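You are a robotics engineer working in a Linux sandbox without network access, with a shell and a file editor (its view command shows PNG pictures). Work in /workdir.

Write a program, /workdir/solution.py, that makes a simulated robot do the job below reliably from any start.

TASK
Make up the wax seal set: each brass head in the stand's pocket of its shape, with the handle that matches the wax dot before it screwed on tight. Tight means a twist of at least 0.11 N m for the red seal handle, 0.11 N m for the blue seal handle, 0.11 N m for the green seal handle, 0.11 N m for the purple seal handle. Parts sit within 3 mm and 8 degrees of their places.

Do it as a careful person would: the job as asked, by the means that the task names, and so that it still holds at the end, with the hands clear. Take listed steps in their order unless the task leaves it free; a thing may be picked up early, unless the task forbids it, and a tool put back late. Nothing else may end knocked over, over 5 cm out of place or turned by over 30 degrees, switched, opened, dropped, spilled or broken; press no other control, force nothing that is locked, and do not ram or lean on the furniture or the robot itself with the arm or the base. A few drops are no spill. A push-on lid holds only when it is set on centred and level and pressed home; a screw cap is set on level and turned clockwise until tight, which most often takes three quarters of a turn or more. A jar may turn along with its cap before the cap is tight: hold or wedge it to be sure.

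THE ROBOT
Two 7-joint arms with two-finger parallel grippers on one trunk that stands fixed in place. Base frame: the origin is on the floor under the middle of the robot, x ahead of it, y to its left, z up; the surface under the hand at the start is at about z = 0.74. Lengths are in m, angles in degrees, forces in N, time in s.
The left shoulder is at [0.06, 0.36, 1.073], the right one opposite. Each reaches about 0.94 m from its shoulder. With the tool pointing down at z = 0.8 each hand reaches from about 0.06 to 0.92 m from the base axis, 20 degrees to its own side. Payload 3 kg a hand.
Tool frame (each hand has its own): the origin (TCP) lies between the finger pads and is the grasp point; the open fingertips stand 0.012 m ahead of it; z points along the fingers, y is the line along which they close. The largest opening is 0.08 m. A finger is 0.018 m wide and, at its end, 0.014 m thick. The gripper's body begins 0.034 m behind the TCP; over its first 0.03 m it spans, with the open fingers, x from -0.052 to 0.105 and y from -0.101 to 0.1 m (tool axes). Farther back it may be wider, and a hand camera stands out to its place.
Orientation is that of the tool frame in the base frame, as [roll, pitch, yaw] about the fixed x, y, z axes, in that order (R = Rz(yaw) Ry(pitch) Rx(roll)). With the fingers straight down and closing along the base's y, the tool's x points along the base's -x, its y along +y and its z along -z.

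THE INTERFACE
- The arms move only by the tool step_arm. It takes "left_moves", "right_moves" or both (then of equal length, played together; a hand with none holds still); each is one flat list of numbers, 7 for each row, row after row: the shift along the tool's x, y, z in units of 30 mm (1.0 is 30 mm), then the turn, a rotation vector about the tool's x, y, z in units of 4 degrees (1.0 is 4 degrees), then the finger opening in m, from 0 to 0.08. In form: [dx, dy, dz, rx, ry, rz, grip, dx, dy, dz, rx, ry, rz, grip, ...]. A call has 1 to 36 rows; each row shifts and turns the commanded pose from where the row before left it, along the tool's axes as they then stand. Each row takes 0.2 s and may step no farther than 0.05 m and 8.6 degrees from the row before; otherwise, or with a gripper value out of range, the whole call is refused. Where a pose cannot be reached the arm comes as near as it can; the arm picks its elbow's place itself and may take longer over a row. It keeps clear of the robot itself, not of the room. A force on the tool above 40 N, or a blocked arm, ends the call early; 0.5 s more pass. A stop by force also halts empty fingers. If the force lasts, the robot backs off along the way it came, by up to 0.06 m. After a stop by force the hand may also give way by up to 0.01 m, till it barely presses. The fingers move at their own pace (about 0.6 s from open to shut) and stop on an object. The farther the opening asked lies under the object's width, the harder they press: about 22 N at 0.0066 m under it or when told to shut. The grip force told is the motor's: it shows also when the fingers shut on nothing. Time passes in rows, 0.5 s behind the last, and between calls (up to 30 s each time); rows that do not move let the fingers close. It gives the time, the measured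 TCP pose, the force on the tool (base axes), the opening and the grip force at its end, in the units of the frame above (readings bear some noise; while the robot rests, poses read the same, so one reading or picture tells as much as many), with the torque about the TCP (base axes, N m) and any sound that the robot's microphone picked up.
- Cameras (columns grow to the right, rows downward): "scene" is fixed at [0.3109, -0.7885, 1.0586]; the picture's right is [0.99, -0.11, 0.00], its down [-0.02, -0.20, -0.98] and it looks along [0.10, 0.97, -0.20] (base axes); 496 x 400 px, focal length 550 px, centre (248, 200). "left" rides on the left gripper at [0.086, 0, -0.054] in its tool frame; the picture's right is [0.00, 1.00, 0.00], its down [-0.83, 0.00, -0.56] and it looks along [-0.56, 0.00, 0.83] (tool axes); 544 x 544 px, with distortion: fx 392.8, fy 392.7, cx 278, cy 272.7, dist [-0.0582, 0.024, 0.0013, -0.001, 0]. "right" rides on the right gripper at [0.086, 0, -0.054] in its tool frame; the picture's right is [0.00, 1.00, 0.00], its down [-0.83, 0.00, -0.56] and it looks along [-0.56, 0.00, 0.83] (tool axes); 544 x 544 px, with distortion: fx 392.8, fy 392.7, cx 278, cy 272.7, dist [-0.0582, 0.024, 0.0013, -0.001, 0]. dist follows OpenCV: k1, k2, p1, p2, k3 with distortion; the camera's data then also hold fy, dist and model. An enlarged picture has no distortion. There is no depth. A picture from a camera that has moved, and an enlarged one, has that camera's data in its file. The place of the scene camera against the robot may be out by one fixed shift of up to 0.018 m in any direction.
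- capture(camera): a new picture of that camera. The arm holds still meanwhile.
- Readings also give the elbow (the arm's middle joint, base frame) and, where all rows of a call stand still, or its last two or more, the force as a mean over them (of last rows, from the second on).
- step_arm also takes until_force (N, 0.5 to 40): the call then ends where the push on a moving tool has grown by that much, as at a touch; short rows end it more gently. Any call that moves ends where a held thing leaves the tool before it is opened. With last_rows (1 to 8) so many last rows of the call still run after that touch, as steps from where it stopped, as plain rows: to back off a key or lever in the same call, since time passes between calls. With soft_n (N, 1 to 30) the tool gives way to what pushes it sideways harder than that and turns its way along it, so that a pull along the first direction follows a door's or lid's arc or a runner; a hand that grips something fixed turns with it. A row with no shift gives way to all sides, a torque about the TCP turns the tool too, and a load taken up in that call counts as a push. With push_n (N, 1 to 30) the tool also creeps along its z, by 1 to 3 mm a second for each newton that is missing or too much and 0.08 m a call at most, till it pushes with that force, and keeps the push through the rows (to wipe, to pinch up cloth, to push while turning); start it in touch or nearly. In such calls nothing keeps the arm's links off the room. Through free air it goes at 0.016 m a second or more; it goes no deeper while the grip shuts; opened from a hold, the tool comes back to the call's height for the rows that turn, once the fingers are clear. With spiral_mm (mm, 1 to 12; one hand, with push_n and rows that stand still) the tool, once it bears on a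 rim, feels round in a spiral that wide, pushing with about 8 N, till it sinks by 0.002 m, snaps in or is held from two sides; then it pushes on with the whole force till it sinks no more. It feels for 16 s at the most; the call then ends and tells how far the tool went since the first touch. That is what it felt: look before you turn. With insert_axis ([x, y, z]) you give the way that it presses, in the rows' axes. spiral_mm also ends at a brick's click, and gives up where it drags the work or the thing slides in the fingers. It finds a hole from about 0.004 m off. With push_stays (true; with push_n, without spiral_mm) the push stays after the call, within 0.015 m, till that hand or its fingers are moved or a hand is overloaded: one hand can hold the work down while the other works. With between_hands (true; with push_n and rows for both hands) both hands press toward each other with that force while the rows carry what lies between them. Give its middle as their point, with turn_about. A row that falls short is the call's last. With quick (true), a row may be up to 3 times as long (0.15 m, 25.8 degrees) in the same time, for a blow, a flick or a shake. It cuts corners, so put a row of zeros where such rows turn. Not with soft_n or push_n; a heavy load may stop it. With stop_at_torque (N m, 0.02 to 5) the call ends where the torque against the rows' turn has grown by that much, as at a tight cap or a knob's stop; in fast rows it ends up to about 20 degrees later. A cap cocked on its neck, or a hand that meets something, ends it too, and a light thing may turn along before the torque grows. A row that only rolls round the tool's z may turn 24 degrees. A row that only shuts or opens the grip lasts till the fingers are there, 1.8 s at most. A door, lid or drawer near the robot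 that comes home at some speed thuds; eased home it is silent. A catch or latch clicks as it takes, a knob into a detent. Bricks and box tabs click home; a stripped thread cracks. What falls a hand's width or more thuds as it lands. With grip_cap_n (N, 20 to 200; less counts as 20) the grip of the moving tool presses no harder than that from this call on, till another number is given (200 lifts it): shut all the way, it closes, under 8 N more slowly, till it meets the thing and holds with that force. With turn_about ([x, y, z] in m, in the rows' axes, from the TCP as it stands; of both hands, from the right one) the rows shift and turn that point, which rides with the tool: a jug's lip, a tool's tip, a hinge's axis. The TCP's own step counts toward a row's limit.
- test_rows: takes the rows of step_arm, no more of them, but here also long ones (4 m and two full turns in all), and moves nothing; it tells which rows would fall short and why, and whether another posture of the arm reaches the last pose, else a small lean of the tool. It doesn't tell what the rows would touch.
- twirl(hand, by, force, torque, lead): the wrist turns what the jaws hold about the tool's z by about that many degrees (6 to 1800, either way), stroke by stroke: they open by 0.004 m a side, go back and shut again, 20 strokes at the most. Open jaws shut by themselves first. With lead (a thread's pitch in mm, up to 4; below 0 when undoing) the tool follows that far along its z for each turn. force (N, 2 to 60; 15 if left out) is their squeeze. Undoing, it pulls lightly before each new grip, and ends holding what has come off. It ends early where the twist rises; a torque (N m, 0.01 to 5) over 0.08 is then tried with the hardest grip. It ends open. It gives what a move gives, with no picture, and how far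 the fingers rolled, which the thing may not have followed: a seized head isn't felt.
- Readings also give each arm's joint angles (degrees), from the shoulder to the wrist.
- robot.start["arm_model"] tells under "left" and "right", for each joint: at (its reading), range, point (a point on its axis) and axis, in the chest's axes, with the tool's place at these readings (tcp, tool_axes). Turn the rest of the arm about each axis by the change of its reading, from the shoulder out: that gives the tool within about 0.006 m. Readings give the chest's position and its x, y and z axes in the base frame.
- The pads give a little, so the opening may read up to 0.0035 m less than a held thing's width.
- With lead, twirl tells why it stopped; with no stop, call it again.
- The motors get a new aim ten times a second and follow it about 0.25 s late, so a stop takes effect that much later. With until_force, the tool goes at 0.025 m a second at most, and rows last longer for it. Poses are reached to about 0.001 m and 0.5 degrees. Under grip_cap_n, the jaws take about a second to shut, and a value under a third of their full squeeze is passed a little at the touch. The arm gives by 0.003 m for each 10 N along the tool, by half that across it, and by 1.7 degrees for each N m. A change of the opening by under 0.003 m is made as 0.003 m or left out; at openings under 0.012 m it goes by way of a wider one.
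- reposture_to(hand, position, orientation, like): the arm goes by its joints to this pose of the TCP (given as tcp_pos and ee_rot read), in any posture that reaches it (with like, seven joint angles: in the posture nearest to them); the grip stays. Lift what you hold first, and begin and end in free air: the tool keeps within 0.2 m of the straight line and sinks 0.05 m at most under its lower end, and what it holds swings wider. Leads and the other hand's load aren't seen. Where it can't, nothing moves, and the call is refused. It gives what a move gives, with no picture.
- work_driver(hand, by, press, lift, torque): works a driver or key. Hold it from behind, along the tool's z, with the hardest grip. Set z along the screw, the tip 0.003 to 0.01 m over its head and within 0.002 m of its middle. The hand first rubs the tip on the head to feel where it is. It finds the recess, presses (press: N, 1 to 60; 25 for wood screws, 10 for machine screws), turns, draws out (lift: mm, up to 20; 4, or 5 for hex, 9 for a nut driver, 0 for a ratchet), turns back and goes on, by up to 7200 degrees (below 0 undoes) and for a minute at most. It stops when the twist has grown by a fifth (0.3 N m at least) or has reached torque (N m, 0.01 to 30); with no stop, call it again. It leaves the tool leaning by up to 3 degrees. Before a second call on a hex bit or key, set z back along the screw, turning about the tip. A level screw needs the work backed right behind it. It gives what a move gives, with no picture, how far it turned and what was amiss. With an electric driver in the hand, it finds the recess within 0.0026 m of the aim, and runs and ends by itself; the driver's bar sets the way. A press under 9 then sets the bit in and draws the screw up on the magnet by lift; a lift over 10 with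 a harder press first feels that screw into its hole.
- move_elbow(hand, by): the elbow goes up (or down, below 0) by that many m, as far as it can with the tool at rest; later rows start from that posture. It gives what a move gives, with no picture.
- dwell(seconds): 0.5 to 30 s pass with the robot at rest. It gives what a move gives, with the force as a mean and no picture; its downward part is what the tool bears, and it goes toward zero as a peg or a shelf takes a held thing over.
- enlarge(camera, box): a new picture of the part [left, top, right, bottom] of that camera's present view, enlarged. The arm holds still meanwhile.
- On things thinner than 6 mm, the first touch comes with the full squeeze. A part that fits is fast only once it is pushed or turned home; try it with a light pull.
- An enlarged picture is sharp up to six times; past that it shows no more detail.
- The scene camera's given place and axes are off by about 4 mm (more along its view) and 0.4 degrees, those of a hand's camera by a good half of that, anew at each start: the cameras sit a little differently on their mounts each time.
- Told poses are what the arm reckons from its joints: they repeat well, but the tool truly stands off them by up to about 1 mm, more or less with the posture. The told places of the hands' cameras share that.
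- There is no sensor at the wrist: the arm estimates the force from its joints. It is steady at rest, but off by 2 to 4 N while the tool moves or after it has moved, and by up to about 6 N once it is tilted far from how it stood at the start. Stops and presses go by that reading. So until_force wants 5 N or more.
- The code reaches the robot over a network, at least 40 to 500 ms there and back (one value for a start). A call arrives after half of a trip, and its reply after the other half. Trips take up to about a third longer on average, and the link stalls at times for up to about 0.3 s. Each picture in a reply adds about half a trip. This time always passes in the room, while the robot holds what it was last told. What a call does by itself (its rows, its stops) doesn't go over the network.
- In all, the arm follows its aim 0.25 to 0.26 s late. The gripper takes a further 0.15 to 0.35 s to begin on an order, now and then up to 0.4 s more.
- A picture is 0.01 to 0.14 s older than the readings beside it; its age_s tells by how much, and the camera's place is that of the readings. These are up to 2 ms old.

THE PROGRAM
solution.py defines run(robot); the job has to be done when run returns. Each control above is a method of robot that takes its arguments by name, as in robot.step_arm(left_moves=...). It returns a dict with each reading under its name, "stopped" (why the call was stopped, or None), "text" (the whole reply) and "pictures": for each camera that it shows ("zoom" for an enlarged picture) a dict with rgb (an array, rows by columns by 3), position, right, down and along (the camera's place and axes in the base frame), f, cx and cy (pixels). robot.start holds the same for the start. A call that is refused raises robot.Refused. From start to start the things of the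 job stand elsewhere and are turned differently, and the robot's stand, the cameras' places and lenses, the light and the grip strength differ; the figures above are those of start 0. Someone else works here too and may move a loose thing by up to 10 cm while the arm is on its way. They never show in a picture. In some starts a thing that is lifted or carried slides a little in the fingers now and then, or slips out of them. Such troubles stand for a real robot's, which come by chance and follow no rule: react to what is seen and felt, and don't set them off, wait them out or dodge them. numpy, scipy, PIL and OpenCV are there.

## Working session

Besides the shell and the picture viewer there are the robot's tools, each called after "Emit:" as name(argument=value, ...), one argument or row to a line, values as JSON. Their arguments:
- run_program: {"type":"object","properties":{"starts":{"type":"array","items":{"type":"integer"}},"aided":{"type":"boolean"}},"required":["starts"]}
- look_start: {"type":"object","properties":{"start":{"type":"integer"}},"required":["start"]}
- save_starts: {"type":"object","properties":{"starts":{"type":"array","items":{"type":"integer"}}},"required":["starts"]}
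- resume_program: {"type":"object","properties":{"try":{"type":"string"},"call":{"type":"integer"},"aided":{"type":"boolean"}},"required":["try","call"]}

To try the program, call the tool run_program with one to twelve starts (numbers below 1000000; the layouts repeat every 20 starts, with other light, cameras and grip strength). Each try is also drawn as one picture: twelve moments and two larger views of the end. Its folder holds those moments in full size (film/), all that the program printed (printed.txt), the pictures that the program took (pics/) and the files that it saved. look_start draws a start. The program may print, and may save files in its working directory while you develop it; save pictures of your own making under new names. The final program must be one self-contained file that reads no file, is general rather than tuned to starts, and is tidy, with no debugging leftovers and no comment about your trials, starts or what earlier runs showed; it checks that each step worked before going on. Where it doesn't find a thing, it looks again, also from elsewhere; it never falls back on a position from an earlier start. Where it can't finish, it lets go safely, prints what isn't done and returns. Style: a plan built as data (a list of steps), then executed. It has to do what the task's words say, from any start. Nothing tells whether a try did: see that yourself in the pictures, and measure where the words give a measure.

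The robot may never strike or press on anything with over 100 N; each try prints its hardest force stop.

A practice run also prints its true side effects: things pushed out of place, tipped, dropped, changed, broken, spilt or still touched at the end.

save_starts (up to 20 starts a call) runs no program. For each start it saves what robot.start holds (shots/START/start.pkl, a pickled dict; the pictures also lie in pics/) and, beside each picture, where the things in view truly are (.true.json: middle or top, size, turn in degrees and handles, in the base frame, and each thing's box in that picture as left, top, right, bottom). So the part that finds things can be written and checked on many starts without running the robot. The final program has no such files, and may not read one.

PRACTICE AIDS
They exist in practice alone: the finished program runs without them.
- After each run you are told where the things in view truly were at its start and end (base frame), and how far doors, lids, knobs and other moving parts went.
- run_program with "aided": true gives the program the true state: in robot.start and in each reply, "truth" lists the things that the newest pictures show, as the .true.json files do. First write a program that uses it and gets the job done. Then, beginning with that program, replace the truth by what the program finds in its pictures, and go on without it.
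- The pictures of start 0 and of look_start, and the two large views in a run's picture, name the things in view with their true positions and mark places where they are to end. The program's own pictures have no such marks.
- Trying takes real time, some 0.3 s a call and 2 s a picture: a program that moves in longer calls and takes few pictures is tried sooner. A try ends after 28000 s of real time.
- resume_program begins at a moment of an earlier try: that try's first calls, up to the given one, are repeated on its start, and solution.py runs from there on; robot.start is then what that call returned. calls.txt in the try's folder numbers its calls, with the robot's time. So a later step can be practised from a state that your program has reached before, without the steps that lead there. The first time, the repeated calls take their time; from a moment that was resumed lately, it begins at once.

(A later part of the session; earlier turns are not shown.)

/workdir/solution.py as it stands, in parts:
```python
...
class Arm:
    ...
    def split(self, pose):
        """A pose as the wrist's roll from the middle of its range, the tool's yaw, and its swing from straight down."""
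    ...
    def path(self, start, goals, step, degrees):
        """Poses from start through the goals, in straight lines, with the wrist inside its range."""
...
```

Emit:
run_program(
  starts=[20152,31373,42594,53715,64936,76157,87378,98599,123460,234564,345671,456789],
)

```text
start 20152: the program ran to its end; ended at 1223 s after 446 calls; force stops 0; side effects: none; picture: runs/030_start20152/film.png
truly, at the start (base frame, m): wax seal stand middle [0.48, 0.048, 0.762], turned -86.0 degrees; square seal head middle [0.576, 0.143, 0.764], turned 127.0 degrees; heart seal head middle [0.429, 0.202, 0.764], turned -174.0 degrees; hexagon seal head middle [0.587, 0.085, 0.764], turned -175.0 degrees; oval seal head middle [0.533, 0.385, 0.764], turned 8.0 degrees; red seal handle middle [0.547, -0.15, 0.8], turned -176.0 degrees; blue seal handle middle [0.487, -0.219, 0.8], turned -176.0 degrees; green seal handle middle [0.551, -0.214, 0.8], turned -176.0 degrees; purple seal handle middle [0.483, -0.155, 0.8], turned -176.0 degrees; handle peg holder middle [0.517, -0.185, 0.76], turned -86.0 degrees; rubber stamp middle [0.71, -0.129, 0.753], turned -80.0 degrees; card scrap middle [0.673, 0.31, 0.741], turned -167.0 degrees; envelope middle [0.739, -0.277, 0.741], turned -85.0 degrees; beige project mat middle [0.5, 0.05, 0.744], turned -86.0 degrees; rubber stamp middle [0.765, -0.055, 0.753], turned -86.0 degrees; ink cube middle [0.782, 0.337, 0.755], turned -97.0 degrees
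truly, at the end (base frame, m): wax seal stand middle [0.48, 0.048, 0.762], turned -86.0 degrees; square seal head middle [0.485, 0.131, 0.783], turned -176.0 degrees; heart seal head middle [0.489, 0.076, 0.783], turned -86.0 degrees; hexagon seal head middle [0.493, 0.021, 0.783], turned -148.0 degrees; oval seal head middle [0.497, -0.033, 0.783], turned -87.0 degrees; red seal handle middle [0.485, 0.131, 0.829], turned -129.0 degrees; blue seal handle middle [0.489, 0.076, 0.829], turned 169.0 degrees; green seal handle middle [0.493, 0.021, 0.829], turned 174.0 degrees; purple seal handle middle [0.497, -0.033, 0.829], turned 156.0 degrees; card blank middle [0.684, 0.631, 0.741], turned -85.0 degrees; card base middle [0.77, -0.626, 0.741], turned -84.0 degrees; card blank middle [0.693, 0.471, 0.741], turned -88.0 degrees; powdered card middle [0.76, -0.456, 0.741], turned -89.0 degrees
Setback: the heart head is not where it was.
The seal set is made up.

start 31373: the program ran to its end; ended at 1691 s after 540 calls; force stops 0; side effects: none; picture: runs/030_start31373/film.png
truly, at the start (base frame, m): wax seal stand middle [0.613, 0.06, 0.762], turned 15.0 degrees; square seal head middle [0.573, 0.353, 0.764], turned 153.0 degrees; heart seal head middle [0.607, 0.406, 0.764], turned 47.0 degrees; hexagon seal head middle [0.534, 0.41, 0.764], turned -120.0 degrees; oval seal head middle [0.709, 0.394, 0.764], turned 15.0 degrees; red seal handle middle [0.644, -0.138, 0.8], turned -179.0 degrees; blue seal handle middle [0.581, -0.204, 0.8], turned -179.0 degrees; green seal handle middle [0.645, -0.202, 0.8], turned -179.0 degrees; purple seal handle middle [0.58, -0.14, 0.8], turned -179.0 degrees; handle peg holder middle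 [0.612, -0.171, 0.76], turned -89.0 degrees; rubber stamp middle [0.803, -0.112, 0.753], turned -82.0 degrees; envelope middle [0.826, -0.261, 0.741], turned -87.0 degrees; beige project mat middle [0.607, 0.064, 0.744], turned -89.0 degrees; rubber stamp middle [0.862, -0.04, 0.753], turned -89.0 degrees; powdered card middle [0.84, -0.441, 0.741], turned -91.0 degrees; card scrap middle [0.783, 0.328, 0.741], turned -169.0 degrees
truly, at the end (base frame, m): wax seal stand middle [0.613, 0.06, 0.762], turned 15.0 degrees; square seal head middle [0.53, 0.05, 0.783], turned 106.0 degrees; heart seal head middle [0.584, 0.063, 0.783], turned 15.0 degrees; hexagon seal head middle [0.637, 0.078, 0.783], turned -166.0 degrees; oval seal head middle [0.689, 0.092, 0.783], turned 13.0 degrees; red seal handle middle [0.53, 0.05, 0.829], turned 174.0 degrees; blue seal handle middle [0.583, 0.064, 0.829], turned -178.0 degrees; green seal handle middle [0.637, 0.078, 0.829], turned -166.0 degrees; purple seal handle middle [0.689, 0.092, 0.829], turned -180.0 degrees; card blank middle [0.806, 0.649, 0.741], turned -87.0 degrees; card base middle [0.844, -0.611, 0.741], turned -86.0 degrees; card blank middle [0.81, 0.489, 0.741], turned -90.0 degrees; card scrap middle [0.812, 0.819, 0.741], turned -79.0 degrees
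truly, parts that move: dies drawer slides from 0 (shut) to 304 (open) mm: 0 at the start, 0 to 0 on the way, 0 at the end
Setback: the left hand stopped (the held thing left the tool).
Setback: the left hand stopped (the held thing left the tool).
Setback: the square head is not where it was.
Setback: the left hand stopped (the held thing left the tool).
The seal set is made up.

start 42594: the program ran to its end; ended at 1224 s after 426 calls; force stops 0; side effects: none; picture: runs/030_start42594/film.png
truly, at the start (base frame, m): wax seal stand middle [0.448, -0.031, 0.762], turned -93.0 degrees; square seal head middle [0.583, 0.163, 0.764], turned 6.0 degrees; heart seal head middle [0.393, 0.123, 0.764], turned 104.0 degrees; hexagon seal head middle [0.453, 0.15, 0.764], turned -104.0 degrees; oval seal head middle [0.564, 0.053, 0.764], turned 10.0 degrees; red seal handle middle [0.488, -0.237, 0.8], turned 177.0 degrees; blue seal handle middle [0.42, -0.297, 0.8], turned 177.0 degrees; green seal handle middle [0.484, -0.301, 0.8], turned 177.0 degrees; purple seal handle middle [0.424, -0.233, 0.8], turned 177.0 degrees; handle peg holder middle [0.454, -0.267, 0.76], turned -93.0 degrees; beige project mat middle [0.468, -0.032, 0.744], turned -93.0 degrees; rubber stamp middle [0.644, -0.256, 0.753], turned -87.0 degrees; card scrap middle [0.658, 0.184, 0.741], turned -173.0 degrees; card blank middle [0.687, -0.018, 0.741], turned -89.0 degrees; envelope middle [0.656, -0.407, 0.741], turned -91.0 degrees; rubber stamp middle [0.707, -0.19, 0.753], turned -93.0 degrees
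truly, at the end (base frame, m): wax seal stand middle [0.448, -0.031, 0.762], turned -93.0 degrees; square seal head middle [0.464, 0.051, 0.783], turned -5.0 degrees; heart seal head middle [0.46, -0.004, 0.783], turned -95.0 degrees; hexagon seal head middle [0.457, -0.059, 0.783], turned -96.0 degrees; oval seal head middle [0.454, -0.114, 0.783], turned 85.0 degrees; red seal handle middle [0.464, 0.051, 0.829], turned 170.0 degrees; blue seal handle middle [0.46, -0.004, 0.829], turned 172.0 degrees; green seal handle middle [0.457, -0.059, 0.829], turned 154.0 degrees; purple seal handle middle [0.454, -0.114, 0.829], turned 142.0 degrees; powdered card middle [0.656, -0.587, 0.741], turned -95.0 degrees; card base middle [0.646, -0.757, 0.741], turned -90.0 degrees; card blank middle [0.705, 0.502, 0.741], turned -91.0 degrees; paste pot middle [0.777, -0.754, 0.751], turned -93.0 degrees; envelope middle [0.656, -0.407, 0.741], turned -91.0 degrees; heat gun power switch middle [0.9, -0.631, 0.799], turned to -0.0 degrees (shut 0.0, open 40.0)
truly, parts that move: heat gun power switch turns from 0 (shut) to 40 (open) degrees: -0 at the start, -0 to -0 on the way, -0 at the end
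The seal set is made up.

start 53715: the program ran to its end; ended at 1275 s after 426 calls; force stops 0; side effects: none; picture: runs/030_start53715/film.png
truly, at the start (base frame, m): wax seal stand middle [0.629, 0.154, 0.762], turned -173.0 degrees; square seal head middle [0.569, 0.4, 0.764], turned -126.0 degrees; heart seal head middle [0.653, 0.339, 0.758], turned 45.0 degrees; hexagon seal head middle [0.639, 0.063, 0.764], turned 38.0 degrees; oval seal head middle [0.454, 0.274, 0.764], turned -171.0 degrees; red seal handle middle [0.592, -0.111, 0.8], turned -174.0 degrees; blue seal handle middle [0.534, -0.181, 0.8], turned -174.0 degrees; green seal handle middle [0.598, -0.175, 0.8], turned -174.0 degrees; purple seal handle middle [0.528, -0.117, 0.8], turned -174.0 degrees; handle peg holder middle [0.563, -0.146, 0.76], turned -84.0 degrees; beige project mat middle [0.54, 0.088, 0.744], turned -84.0 degrees; card scrap middle [0.709, 0.315, 0.741], turned -166.0 degrees; card blank middle [0.727, 0.477, 0.741], turned -87.0 degrees; rubber stamp middle [0.752, -0.123, 0.753], turned -79.0 degrees; ink cube middle [0.817, 0.343, 0.755], turned -96.0 degrees; card blank middle [0.715, 0.636, 0.741], turned -84.0 degrees
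truly, at the end (base frame, m): wax seal stand middle [0.629, 0.153, 0.762], turned -174.0 degrees; square seal head middle [0.711, 0.151, 0.783], turned -173.0 degrees; heart seal head middle [0.657, 0.146, 0.783], turned -174.0 degrees; hexagon seal head middle [0.602, 0.139, 0.783], turned 5.0 degrees; oval seal head middle [0.548, 0.133, 0.783], turned -175.0 degrees; red seal handle middle [0.712, 0.151, 0.829], turned -175.0 degrees; blue seal handle middle [0.657, 0.146, 0.829], turned -171.0 degrees; green seal handle middle [0.602, 0.139, 0.829], turned -176.0 degrees; purple seal handle middle [0.548, 0.133, 0.829], turned -173.0 degrees; card blank middle [0.715, 0.636, 0.741], turned -84.0 degrees; card blank middle [0.727, 0.477, 0.741], turned -87.0 degrees; card base middle [0.82, -0.619, 0.741], turned -83.0 degrees; powdered card middle [0.807, -0.45, 0.741], turned -88.0 degrees
The seal set is made up.

start 64936: the program ran to its end; ended at 1258 s after 431 calls; force stops 0; side effects: none; picture: runs/030_start64936/film.png
truly, at the start (base frame, m): wax seal stand middle [0.533, -0.006, 0.762], turned 62.0 degrees; square seal head middle [0.606, 0.255, 0.764], turned 1.0 degrees; heart seal head middle [0.391, 0.14, 0.764], turned -145.0 degrees; hexagon seal head middle [0.489, 0.323, 0.764], turned -71.0 degrees; oval seal head middle [0.417, 0.204, 0.764], turned -71.0 degrees; red seal handle middle [0.547, -0.214, 0.8], turned -178.0 degrees; blue seal handle middle [0.486, -0.28, 0.8], turned -178.0 degrees; green seal handle middle [0.55, -0.278, 0.8], turned -178.0 degrees; purple seal handle middle [0.483, -0.216, 0.8], turned -178.0 degrees; handle peg holder middle [0.517, -0.247, 0.76], turned -88.0 degrees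; rubber stamp middle [0.695, -0.126, 0.753], turned -82.0 degrees; envelope middle [0.72, -0.275, 0.741], turned -86.0 degrees; beige project mat middle [0.508, -0.012, 0.744], turned -88.0 degrees; rubber stamp middle [0.753, -0.054, 0.753], turned -88.0 degrees; powdered card middle [0.736, -0.455, 0.741], turned -90.0 degrees; card scrap middle [0.671, 0.313, 0.741], turned -168.0 degrees
truly, at the end (base frame, m): wax seal stand middle [0.533, -0.006, 0.762], turned 62.0 degrees; square seal head middle [0.484, -0.074, 0.783], turned -30.0 degrees; heart seal head middle [0.51, -0.025, 0.783], turned 63.0 degrees; hexagon seal head middle [0.536, 0.023, 0.783], turned -61.0 degrees; oval seal head middle [0.562, 0.072, 0.783], turned -120.0 degrees; red seal handle middle [0.484, -0.074, 0.829], turned -137.0 degrees; blue seal handle middle [0.51, -0.025, 0.829], turned -116.0 degrees; green seal handle middle [0.536, 0.023, 0.829], turned -116.0 degrees; purple seal handle middle [0.562, 0.072, 0.829], turned -130.0 degrees; card blank middle [0.691, 0.634, 0.741], turned -86.0 degrees; card base middle [0.742, -0.625, 0.741], turned -85.0 degrees; card scrap middle [0.695, 0.804, 0.741], turned -78.0 degrees; card blank middle [0.696, 0.474, 0.741], turned -90.0 degrees; powdered card middle [0.736, -0.455, 0.741], turned -90.0 degrees; die press die lid middle [0.824, 0.845, 0.8], turned to -0.7 degrees (shut 0.0, open 115.0); card scrap middle [0.692, 0.894, 0.741], turned -108.0 degrees
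truly, parts that move: die press die lid turns from 0 (shut) to 115 (open) degrees: -0.7 at the start, -0.7 to -0.7 on the way, -0.7 at the end; die press cutting plate slides from 0 (shut) to 280 (open) mm: 0 at the start, 0 to 0 on the way, 0 at the end; stamp platform lid turns from 0 (shut) to 168 (open) degrees: -0.8 at the start, -0.8 to -0.8 on the way, -0.8 at the end; dies drawer slides from 0 (shut) to 304 (open) mm: 0 at the start, 0 to 0 on the way, 0 at the end
The seal set is made up.

start 76157: the program ran to its end; ended at 1339 s after 456 calls; force stops 0; side effects: none; picture: runs/030_start76157/film.png
truly, at the start (base frame, m): wax seal stand middle [0.541, 0.006, 0.762], turned 74.0 degrees; square seal head middle [0.491, 0.332, 0.764], turned -10.0 degrees; heart seal head middle [0.71, 0.117, 0.761], turned -125.0 degrees; hexagon seal head middle [0.601, 0.344, 0.764], turned 170.0 degrees; oval seal head middle [0.61, 0.227, 0.764], turned -21.0 degrees; red seal handle middle [0.591, -0.211, 0.8], turned 176.0 degrees; blue seal handle middle [0.523, -0.27, 0.8], turned 176.0 degrees; green seal handle middle [0.587, -0.275, 0.8], turned 176.0 degrees; purple seal handle middle [0.527, -0.206, 0.8], turned 176.0 degrees; handle peg holder middle [0.557, -0.24, 0.76], turned -94.0 degrees; beige project mat middle [0.574, -0.006, 0.744], turned -94.0 degrees; rubber stamp middle [0.753, -0.199, 0.753], turned -88.0 degrees; rubber stamp middle [0.817, -0.133, 0.753], turned -94.0 degrees; envelope middle [0.762, -0.35, 0.741], turned -92.0 degrees; card scrap middle [0.773, 0.241, 0.741], turned -174.0 degrees
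truly, at the end (base frame, m): wax seal stand middle [0.541, 0.006, 0.762], turned 73.0 degrees; square seal head middle [0.507, -0.07, 0.783], turned -19.0 degrees; heart seal head middle [0.524, -0.018, 0.783], turned 74.0 degrees; hexagon seal head middle [0.539, 0.035, 0.783], turned -168.0 degrees; oval seal head middle [0.554, 0.088, 0.783], turned 72.0 degrees; red seal handle middle [0.507, -0.07, 0.829], turned 154.0 degrees; blue seal handle middle [0.523, -0.017, 0.829], turned -123.0 degrees; green seal handle middle [0.539, 0.035, 0.829], turned -121.0 degrees; purple seal handle middle [0.554, 0.088, 0.829], turned -125.0 degrees; card base middle [0.747, -0.7, 0.741], turned -91.0 degrees; powdered card middle [0.759, -0.53, 0.741], turned -96.0 degrees; card blank middle [0.826, 0.558, 0.741], turned -92.0 degrees; paste pot middle [0.878, -0.699, 0.751], turned -94.0 degrees
The seal set is made up.

start 87378: the program ran to its end; ended at 1635 s after 560 calls; force stops 0; side effects: none; picture: runs/030_start87378/film.png
truly, at the start (base frame, m): wax seal stand middle [0.626, 0.01, 0.762], turned 0.0 degrees; square seal head middle [0.635, 0.414, 0.764], turned 54.0 degrees; heart seal head middle [0.523, 0.142, 0.764], turned 16.0 degrees; hexagon seal head middle [0.691, 0.247, 0.764], turned 127.0 degrees; oval seal head middle [0.499, 0.38, 0.764], turned -61.0 degrees; red seal handle middle [0.603, -0.154, 0.8], turned 176.0 degrees; blue seal handle middle [0.536, -0.213, 0.8], turned 176.0 degrees; green seal handle middle [0.599, -0.217, 0.8], turned 176.0 degrees; purple seal handle middle [0.54, -0.15, 0.8], turned 176.0 degrees; handle peg holder middle [0.569, -0.183, 0.76], turned -94.0 degrees; beige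 project mat middle [0.584, 0.051, 0.744], turned -94.0 degrees; rubber stamp middle [0.774, -0.124, 0.753], turned -88.0 degrees; envelope middle [0.783, -0.275, 0.741], turned -92.0 degrees; rubber stamp middle [0.838, -0.058, 0.753], turned -94.0 degrees; card scrap middle [0.794, 0.316, 0.741], turned -174.0 degrees; card blank middle [0.82, 0.114, 0.741], turned -90.0 degrees
truly, at the end (base frame, m): wax seal stand middle [0.625, 0.01, 0.762], turned -1.0 degrees; square seal head middle [0.542, 0.022, 0.783], turned -1.0 degrees; heart seal head middle [0.598, 0.021, 0.783], turned -1.0 degrees; hexagon seal head middle [0.653, 0.021, 0.783], turned 118.0 degrees; oval seal head middle [0.707, 0.02, 0.783], turned 178.0 degrees; red seal handle middle [0.542, 0.022, 0.829], turned 118.0 degrees; blue seal handle middle [0.598, 0.022, 0.829], turned -149.0 degrees; green seal handle middle [0.653, 0.021, 0.829], turned -172.0 degrees; purple seal handle middle [0.707, 0.02, 0.829], turned 175.0 degrees; card base middle [0.769, -0.625, 0.741], turned -91.0 degrees; card blank middle [0.846, 0.633, 0.741], turned -92.0 degrees; powdered card middle [0.781, -0.455, 0.741], turned -96.0 degrees
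truly, parts that move: envelopes drawer slides from 0 (shut) to 304 (open) mm: 0 at the start, 0 to 0 on the way, 0 at the end
Setback: the left hand stopped (the held thing left the tool).
Setback: the right hand stopped (the held thing left the tool).
Setback: the left hand stopped (the held thing left the tool).
Setback: the right hand stopped (the held thing left the tool).
The seal set is made up.

start 98599: the program ran to its end; ended at 1295 s after 506 calls; force stops 0; side effects: none; picture: runs/030_start98599/film.png
truly, at the start (base frame, m): wax seal stand middle [0.537, 0.095, 0.762], turned 16.0 degrees; square seal head middle [0.419, 0.489, 0.764], turned -155.0 degrees; heart seal head middle [0.572, 0.198, 0.764], turned 49.0 degrees; hexagon seal head middle [0.473, 0.344, 0.764], turned -20.0 degrees; oval seal head middle [0.371, 0.257, 0.764], turned 93.0 degrees; red seal handle middle [0.536, -0.041, 0.8], turned -176.0 degrees; blue seal handle middle [0.476, -0.109, 0.8], turned -176.0 degrees; green seal handle middle [0.54, -0.105, 0.8], turned -176.0 degrees; purple seal handle middle [0.472, -0.045, 0.8], turned -176.0 degrees; rubber stamp middle [0.697, -0.046, 0.753], turned -80.0 degrees; envelope middle [0.725, -0.194, 0.741], turned -85.0 degrees; card scrap middle [0.661, 0.393, 0.741], turned -167.0 degrees; rubber stamp middle [0.752, 0.028, 0.753], turned -87.0 degrees; handle peg holder middle [0.506, -0.075, 0.76], turned -86.0 degrees; beige project mat middle [0.49, 0.159, 0.744], turned -86.0 degrees; open ink pad middle [0.875, -0.015, 0.747], turned -87.0 degrees
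truly, at the end (base frame, m): wax seal stand middle [0.537, 0.095, 0.762], turned 16.0 degrees; square seal head middle [0.455, 0.082, 0.783], turned -163.0 degrees; heart seal head middle [0.508, 0.097, 0.783], turned 17.0 degrees; hexagon seal head middle [0.56, 0.113, 0.783], turned -45.0 degrees; oval seal head middle [0.613, 0.128, 0.783], turned 16.0 degrees; red seal handle middle [0.455, 0.082, 0.829], turned -178.0 degrees; blue seal handle middle [0.507, 0.098, 0.829], turned -176.0 degrees; green seal handle middle [0.56, 0.113, 0.829], turned -177.0 degrees; purple seal handle middle [0.613, 0.128, 0.829], turned -176.0 degrees; card blank middle [0.673, 0.714, 0.741], turned -85.0 degrees; card blank middle [0.682, 0.555, 0.741], turned -88.0 degrees; card base middle [0.756, -0.543, 0.741], turned -84.0 degrees; card scrap middle [0.661, 0.393, 0.741], turned -167.0 degrees; card blank middle [0.839, 0.604, 0.741], turned -88.0 degrees; ink cube middle [0.77, 0.419, 0.755], turned -97.0 degrees
truly, parts that move: heat gun power switch turns from 0 (shut) to 40 (open) degrees: -0 at the start, -0 to -0 on the way, -0 at the end; stamp platform lid turns from 0 (shut) to 168 (open) degrees: -0.8 at the start, -0.8 to -0.8 on the way, -0.8 at the end
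Setback: the left hand stopped (the held thing left the tool).
The seal set is made up.

start 123460: the program ran to its end; ended at 1593 s after 511 calls; force stops 0; side effects: none; picture: runs/030_start123460/film.png
truly, at the start (base frame, m): wax seal stand middle [0.478, -0.016, 0.762], turned -102.0 degrees; square seal head middle [0.683, 0.167, 0.751], turned 61.0 degrees; heart seal head middle [0.451, 0.262, 0.764], turned -81.0 degrees; hexagon seal head middle [0.67, 0.046, 0.753], turned 81.0 degrees; oval seal head middle [0.615, 0.242, 0.764], turned 159.0 degrees; red seal handle middle [0.529, -0.243, 0.8], turned 174.0 degrees; blue seal handle middle [0.459, -0.301, 0.8], turned 174.0 degrees; green seal handle middle [0.523, -0.307, 0.8], turned 174.0 degrees; purple seal handle middle [0.466, -0.237, 0.8], turned 174.0 degrees; handle peg holder middle [0.494, -0.272, 0.76], turned -96.0 degrees; rubber stamp middle [0.691, -0.197, 0.753], turned -89.0 degrees; beige project mat middle [0.518, -0.038, 0.744], turned -96.0 degrees; card scrap middle [0.724, 0.242, 0.741], turned -176.0 degrees; envelope middle [0.697, -0.348, 0.741], turned -94.0 degrees; rubber stamp middle [0.758, -0.133, 0.753], turned -95.0 degrees; ink cube middle [0.835, 0.251, 0.755], turned -106.0 degrees
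truly, at the end (base frame, m): wax seal stand middle [0.478, -0.016, 0.762], turned -102.0 degrees; square seal head middle [0.506, 0.062, 0.783], turned 78.0 degrees; heart seal head middle [0.494, 0.009, 0.783], turned -104.0 degrees; hexagon seal head middle [0.483, -0.045, 0.783], turned -103.0 degrees; oval seal head middle [0.472, -0.099, 0.783], turned 74.0 degrees; red seal handle middle [0.506, 0.062, 0.829], turned -125.0 degrees; blue seal handle middle [0.495, 0.008, 0.829], turned 161.0 degrees; green seal handle middle [0.483, -0.045, 0.829], turned 165.0 degrees; purple seal handle middle [0.472, -0.099, 0.829], turned 157.0 degrees; card base middle [0.673, -0.698, 0.741], turned -93.0 degrees; powdered card middle [0.689, -0.529, 0.741], turned -98.0 degrees; paste pot middle [0.803, -0.7, 0.751], turned -96.0 degrees; card blank middle [0.784, 0.557, 0.741], turned -94.0 degrees
truly, parts that move: stamp platform lid turns from 0 (shut) to 168 (open) degrees: -0.8 at the start, -0.8 to -0.8 on the way, -0.8 at the end
The seal set is made up.

start 234564: the program ran to its end; ended at 1312 s after 419 calls; force stops 0; side effects: none; picture: runs/030_start234564/film.png
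truly, at the start (base frame, m): wax seal stand middle [0.587, 0.166, 0.762], turned -15.0 degrees; square seal head middle [0.519, -0.036, 0.764], turned 86.0 degrees; heart seal head middle [0.566, 0.006, 0.764], turned 123.0 degrees; hexagon seal head middle [0.42, 0.275, 0.764], turned 42.0 degrees; oval seal head middle [0.546, 0.297, 0.764], turned 130.0 degrees; red seal handle middle [0.488, -0.239, 0.8], turned 179.0 degrees; blue seal handle middle [0.423, -0.302, 0.8], turned 179.0 degrees; green seal handle middle [0.487, -0.303, 0.8], turned 179.0 degrees; purple seal handle middle [0.424, -0.238, 0.8], turned 179.0 degrees; card scrap middle [0.65, 0.211, 0.741], turned -171.0 degrees; ink cube middle [0.761, 0.229, 0.755], turned -101.0 degrees; rubber stamp middle [0.652, -0.229, 0.753], turned -85.0 degrees; card blank middle [0.683, 0.371, 0.741], turned -92.0 degrees; handle peg holder middle [0.456, -0.27, 0.76], turned -91.0 degrees; rubber stamp middle [0.713, -0.16, 0.753], turned -91.0 degrees; envelope middle [0.669, -0.379, 0.741], turned -89.0 degrees
truly, at the end (base frame, m): wax seal stand middle [0.589, 0.166, 0.761], turned -16.0 degrees; square seal head middle [0.514, 0.199, 0.788], turned 74.0 degrees; heart seal head middle [0.567, 0.183, 0.784], turned -14.0 degrees; hexagon seal head middle [0.62, 0.169, 0.78], turned 42.0 degrees; oval seal head middle [0.672, 0.154, 0.777], turned 161.0 degrees; red seal handle middle [0.517, 0.199, 0.833], turned -179.0 degrees; blue seal handle middle [0.57, 0.184, 0.829], turned 178.0 degrees; green seal handle middle [0.623, 0.169, 0.826], turned 175.0 degrees; purple seal handle middle [0.675, 0.154, 0.822], turned 174.0 degrees; card base middle [0.673, -0.729, 0.741], turned -88.0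 degrees; powdered card middle [0.676, -0.56, 0.741], turned -93.0 degrees; card blank middle [0.686, 0.53, 0.741], turned -89.0 degrees; paste pot middle [0.803, -0.722, 0.751], turned -91.0 degrees; envelope middle [0.669, -0.379, 0.741], turned -89.0 degrees; card blank middle [0.683, 0.371, 0.741], turned -92.0 degrees
truly, parts that move: stamp platform lid turns from 0 (shut) to 168 (open) degrees: -0.8 at the start, -0.8 to -0.8 on the way, -0.8 at the end; heat gun power switch turns from 0 (shut) to 40 (open) degrees: -0 at the start, -0 to -0 on the way, -0 at the end
The seal set is made up.

start 345671: the program ran to its end; ended at 1386 s after 521 calls; force stops 0; side effects: none; picture: runs/030_start345671/film.png
truly, at the start (base frame, m): wax seal stand middle [0.684, 0.237, 0.762], turned -170.0 degrees; square seal head middle [0.781, 0.37, 0.758], turned -36.0 degrees; heart seal head middle [0.529, 0.043, 0.764], turned 157.0 degrees; hexagon seal head middle [0.765, 0.112, 0.759], turned -1.0 degrees; oval seal head middle [0.527, -0.017, 0.764], turned -106.0 degrees; red seal handle middle [0.655, -0.126, 0.8], turned 177.0 degrees; blue seal handle middle [0.588, -0.187, 0.8], turned 177.0 degrees; green seal handle middle [0.652, -0.19, 0.8], turned 177.0 degrees; purple seal handle middle [0.591, -0.123, 0.8], turned 177.0 degrees; handle peg holder middle [0.622, -0.157, 0.76], turned -93.0 degrees; beige project mat middle [0.633, 0.078, 0.744], turned -93.0 degrees; rubber stamp middle [0.826, -0.108, 0.753], turned -87.0 degrees
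truly, at the end (base frame, m): wax seal stand middle [0.684, 0.236, 0.762], turned -170.0 degrees; square seal head middle [0.767, 0.24, 0.783], turned -81.0 degrees; heart seal head middle [0.712, 0.232, 0.783], turned -169.0 degrees; hexagon seal head middle [0.658, 0.221, 0.783], turned -52.0 degrees; oval seal head middle [0.604, 0.211, 0.783], turned -171.0 degrees; red seal handle middle [0.767, 0.24, 0.829], turned -178.0 degrees; blue seal handle middle [0.713, 0.231, 0.829], turned 176.0 degrees; green seal handle middle [0.658, 0.221, 0.829], turned -155.0 degrees; purple seal handle middle [0.604, 0.211, 0.829], turned 180.0 degrees; card base middle [0.832, -0.609, 0.741], turned -90.0 degrees
The seal set is made up.

start 456789: the program ran to its end; ended at 1226 s after 423 calls; force stops 0; side effects: none; picture: runs/030_start456789/film.png
truly, at the start (base frame, m): wax seal stand middle [0.524, -0.035, 0.762], turned 162.0 degrees; square seal head middle [0.629, 0.056, 0.758], turned -104.0 degrees; heart seal head middle [0.457, 0.321, 0.764], turned 99.0 degrees; hexagon seal head middle [0.53, 0.355, 0.764], turned 103.0 degrees; oval seal head middle [0.448, 0.142, 0.764], turned -49.0 degrees; red seal handle middle [0.505, -0.208, 0.8], turned 175.0 degrees; blue seal handle middle [0.436, -0.267, 0.8], turned 175.0 degrees; green seal handle middle [0.5, -0.272, 0.8], turned 175.0 degrees; purple seal handle middle [0.442, -0.203, 0.8], turned 175.0 degrees; rubber stamp middle [0.667, -0.198, 0.753], turned -88.0 degrees; card scrap middle [0.692, 0.241, 0.741], turned -175.0 degrees; envelope middle [0.675, -0.349, 0.741], turned -93.0 degrees; rubber stamp middle [0.732, -0.133, 0.753], turned -95.0 degrees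; handle peg holder middle [0.471, -0.238, 0.76], turned -95.0 degrees; beige project mat middle [0.49, -0.003, 0.744], turned -95.0 degrees; card blank middle [0.716, 0.039, 0.741], turned -91.0 degrees
truly, at the end (base frame, m): wax seal stand middle [0.524, -0.036, 0.762], turned 162.0 degrees; square seal head middle [0.599, -0.071, 0.783], turned 161.0 degrees; heart seal head middle [0.548, -0.054, 0.783], turned 161.0 degrees; hexagon seal head middle [0.495, -0.038, 0.783], turned 101.0 degrees; oval seal head middle [0.443, -0.02, 0.783], turned -18.0 degrees; red seal handle middle [0.599, -0.071, 0.829], turned 173.0 degrees; blue seal handle middle [0.547, -0.054, 0.829], turned 172.0 degrees; green seal handle middle [0.495, -0.038, 0.829], turned 175.0 degrees; purple seal handle middle [0.443, -0.02, 0.829], turned 170.0 degrees; card base middle [0.656, -0.699, 0.741], turned -92.0 degrees; powdered card middle [0.67, -0.529, 0.741], turned -97.0 degrees; card blank middle [0.748, 0.558, 0.741], turned -93.0 degrees; paste pot middle [0.787, -0.699, 0.751], turned -95.0 degrees; card blank middle [0.735, 0.398, 0.741], turned -96.0 degrees; heat gun power switch middle [0.913, -0.579, 0.799], turned to -0.0 degrees (shut 0.0, open 40.0); envelope middle [0.675, -0.349, 0.741], turned -93.0 degrees
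truly, parts that move: heat gun power switch turns from 0 (shut) to 40 (open) degrees: -0 at the start, -0 to -0 on the way, -0 at the end
The seal set is made up.
```

```bash
cd /workdir; python - <<'E'
import glob,os,cv2,numpy as np
ims=[]
for d in sorted(glob.glob('runs/029*')+glob.glob('runs/030*')):
    f=sorted(glob.glob(d+'/pics/*_zoom.png'),key=lambda f:int(os.path.basename(f).split('_')[0]))[-2]
    im=cv2.resize(cv2.imread(f)[:380],(358,250),interpolation=cv2.INTER_AREA);cv2.putText(im,d.split('start')[1],(4,18),0,.6,(0,255,255),2);ims.append(im)
cv2.imwrite('v/ends.png',np.vstack([np.hstack(ims[i:i+4]) for i in range(0,24,4)]))
E
cat runs/029*/printed.txt runs/030*/printed.txt | sort | uniq -c; grep -l "left the tool" runs/029*/printed.txt runs/030*/printed.txt | wc -l; md5sum solution.py runs/030_start456789/solution.py runs/029_start3100/solution.py
```

```text
      1 Setback: the heart head is not where it was.
     13 Setback: the left hand stopped (the held thing left the tool).
      2 Setback: the right hand stopped (the held thing left the tool).
      1 Setback: the square head is not where it was.
     24 The seal set is made up.
7
8f4522eb3ba44cd5326abf381931d30b  solution.py
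8f4522eb3ba44cd5326abf381931d30b  runs/030_start456789/solution.py
8f4522eb3ba44cd5326abf381931d30b  runs/029_start3100/solution.py
```

View /workdir/v/ends.png

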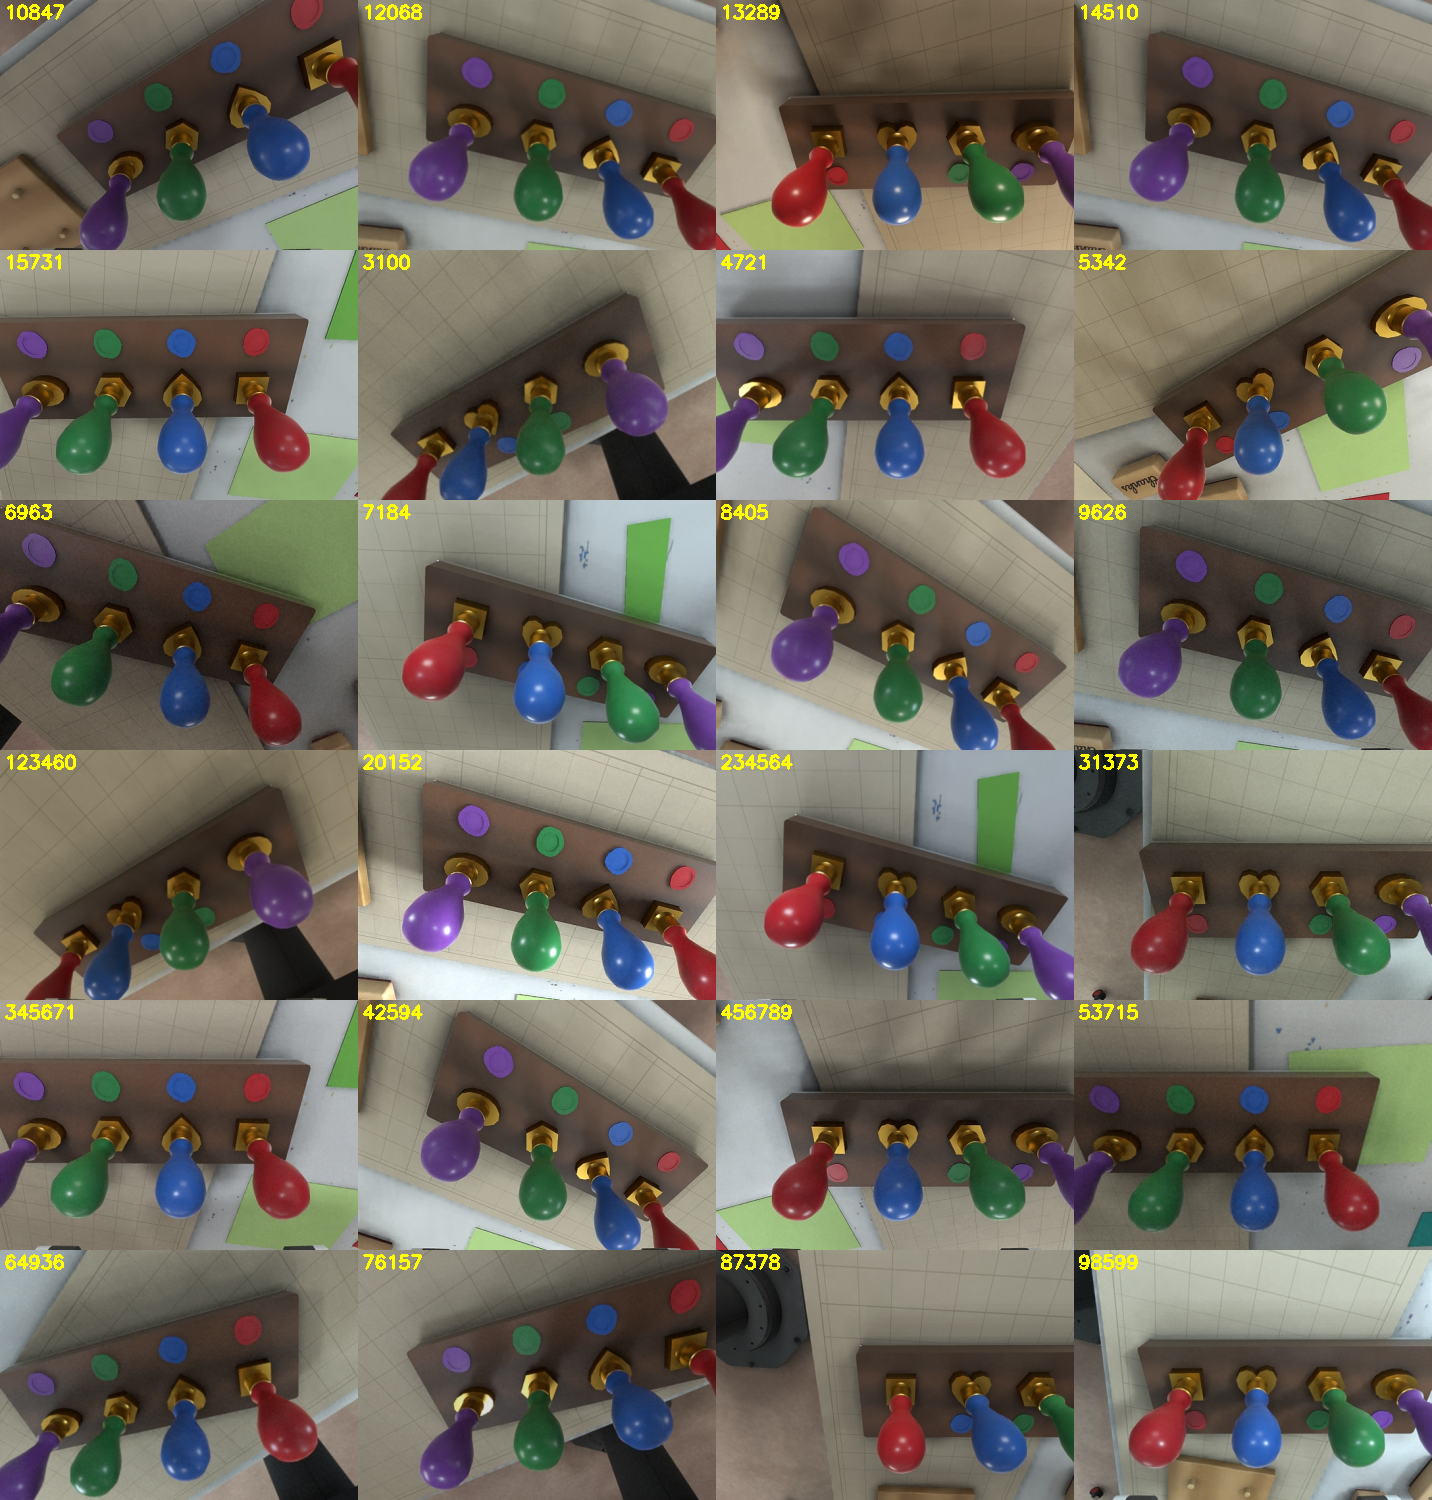

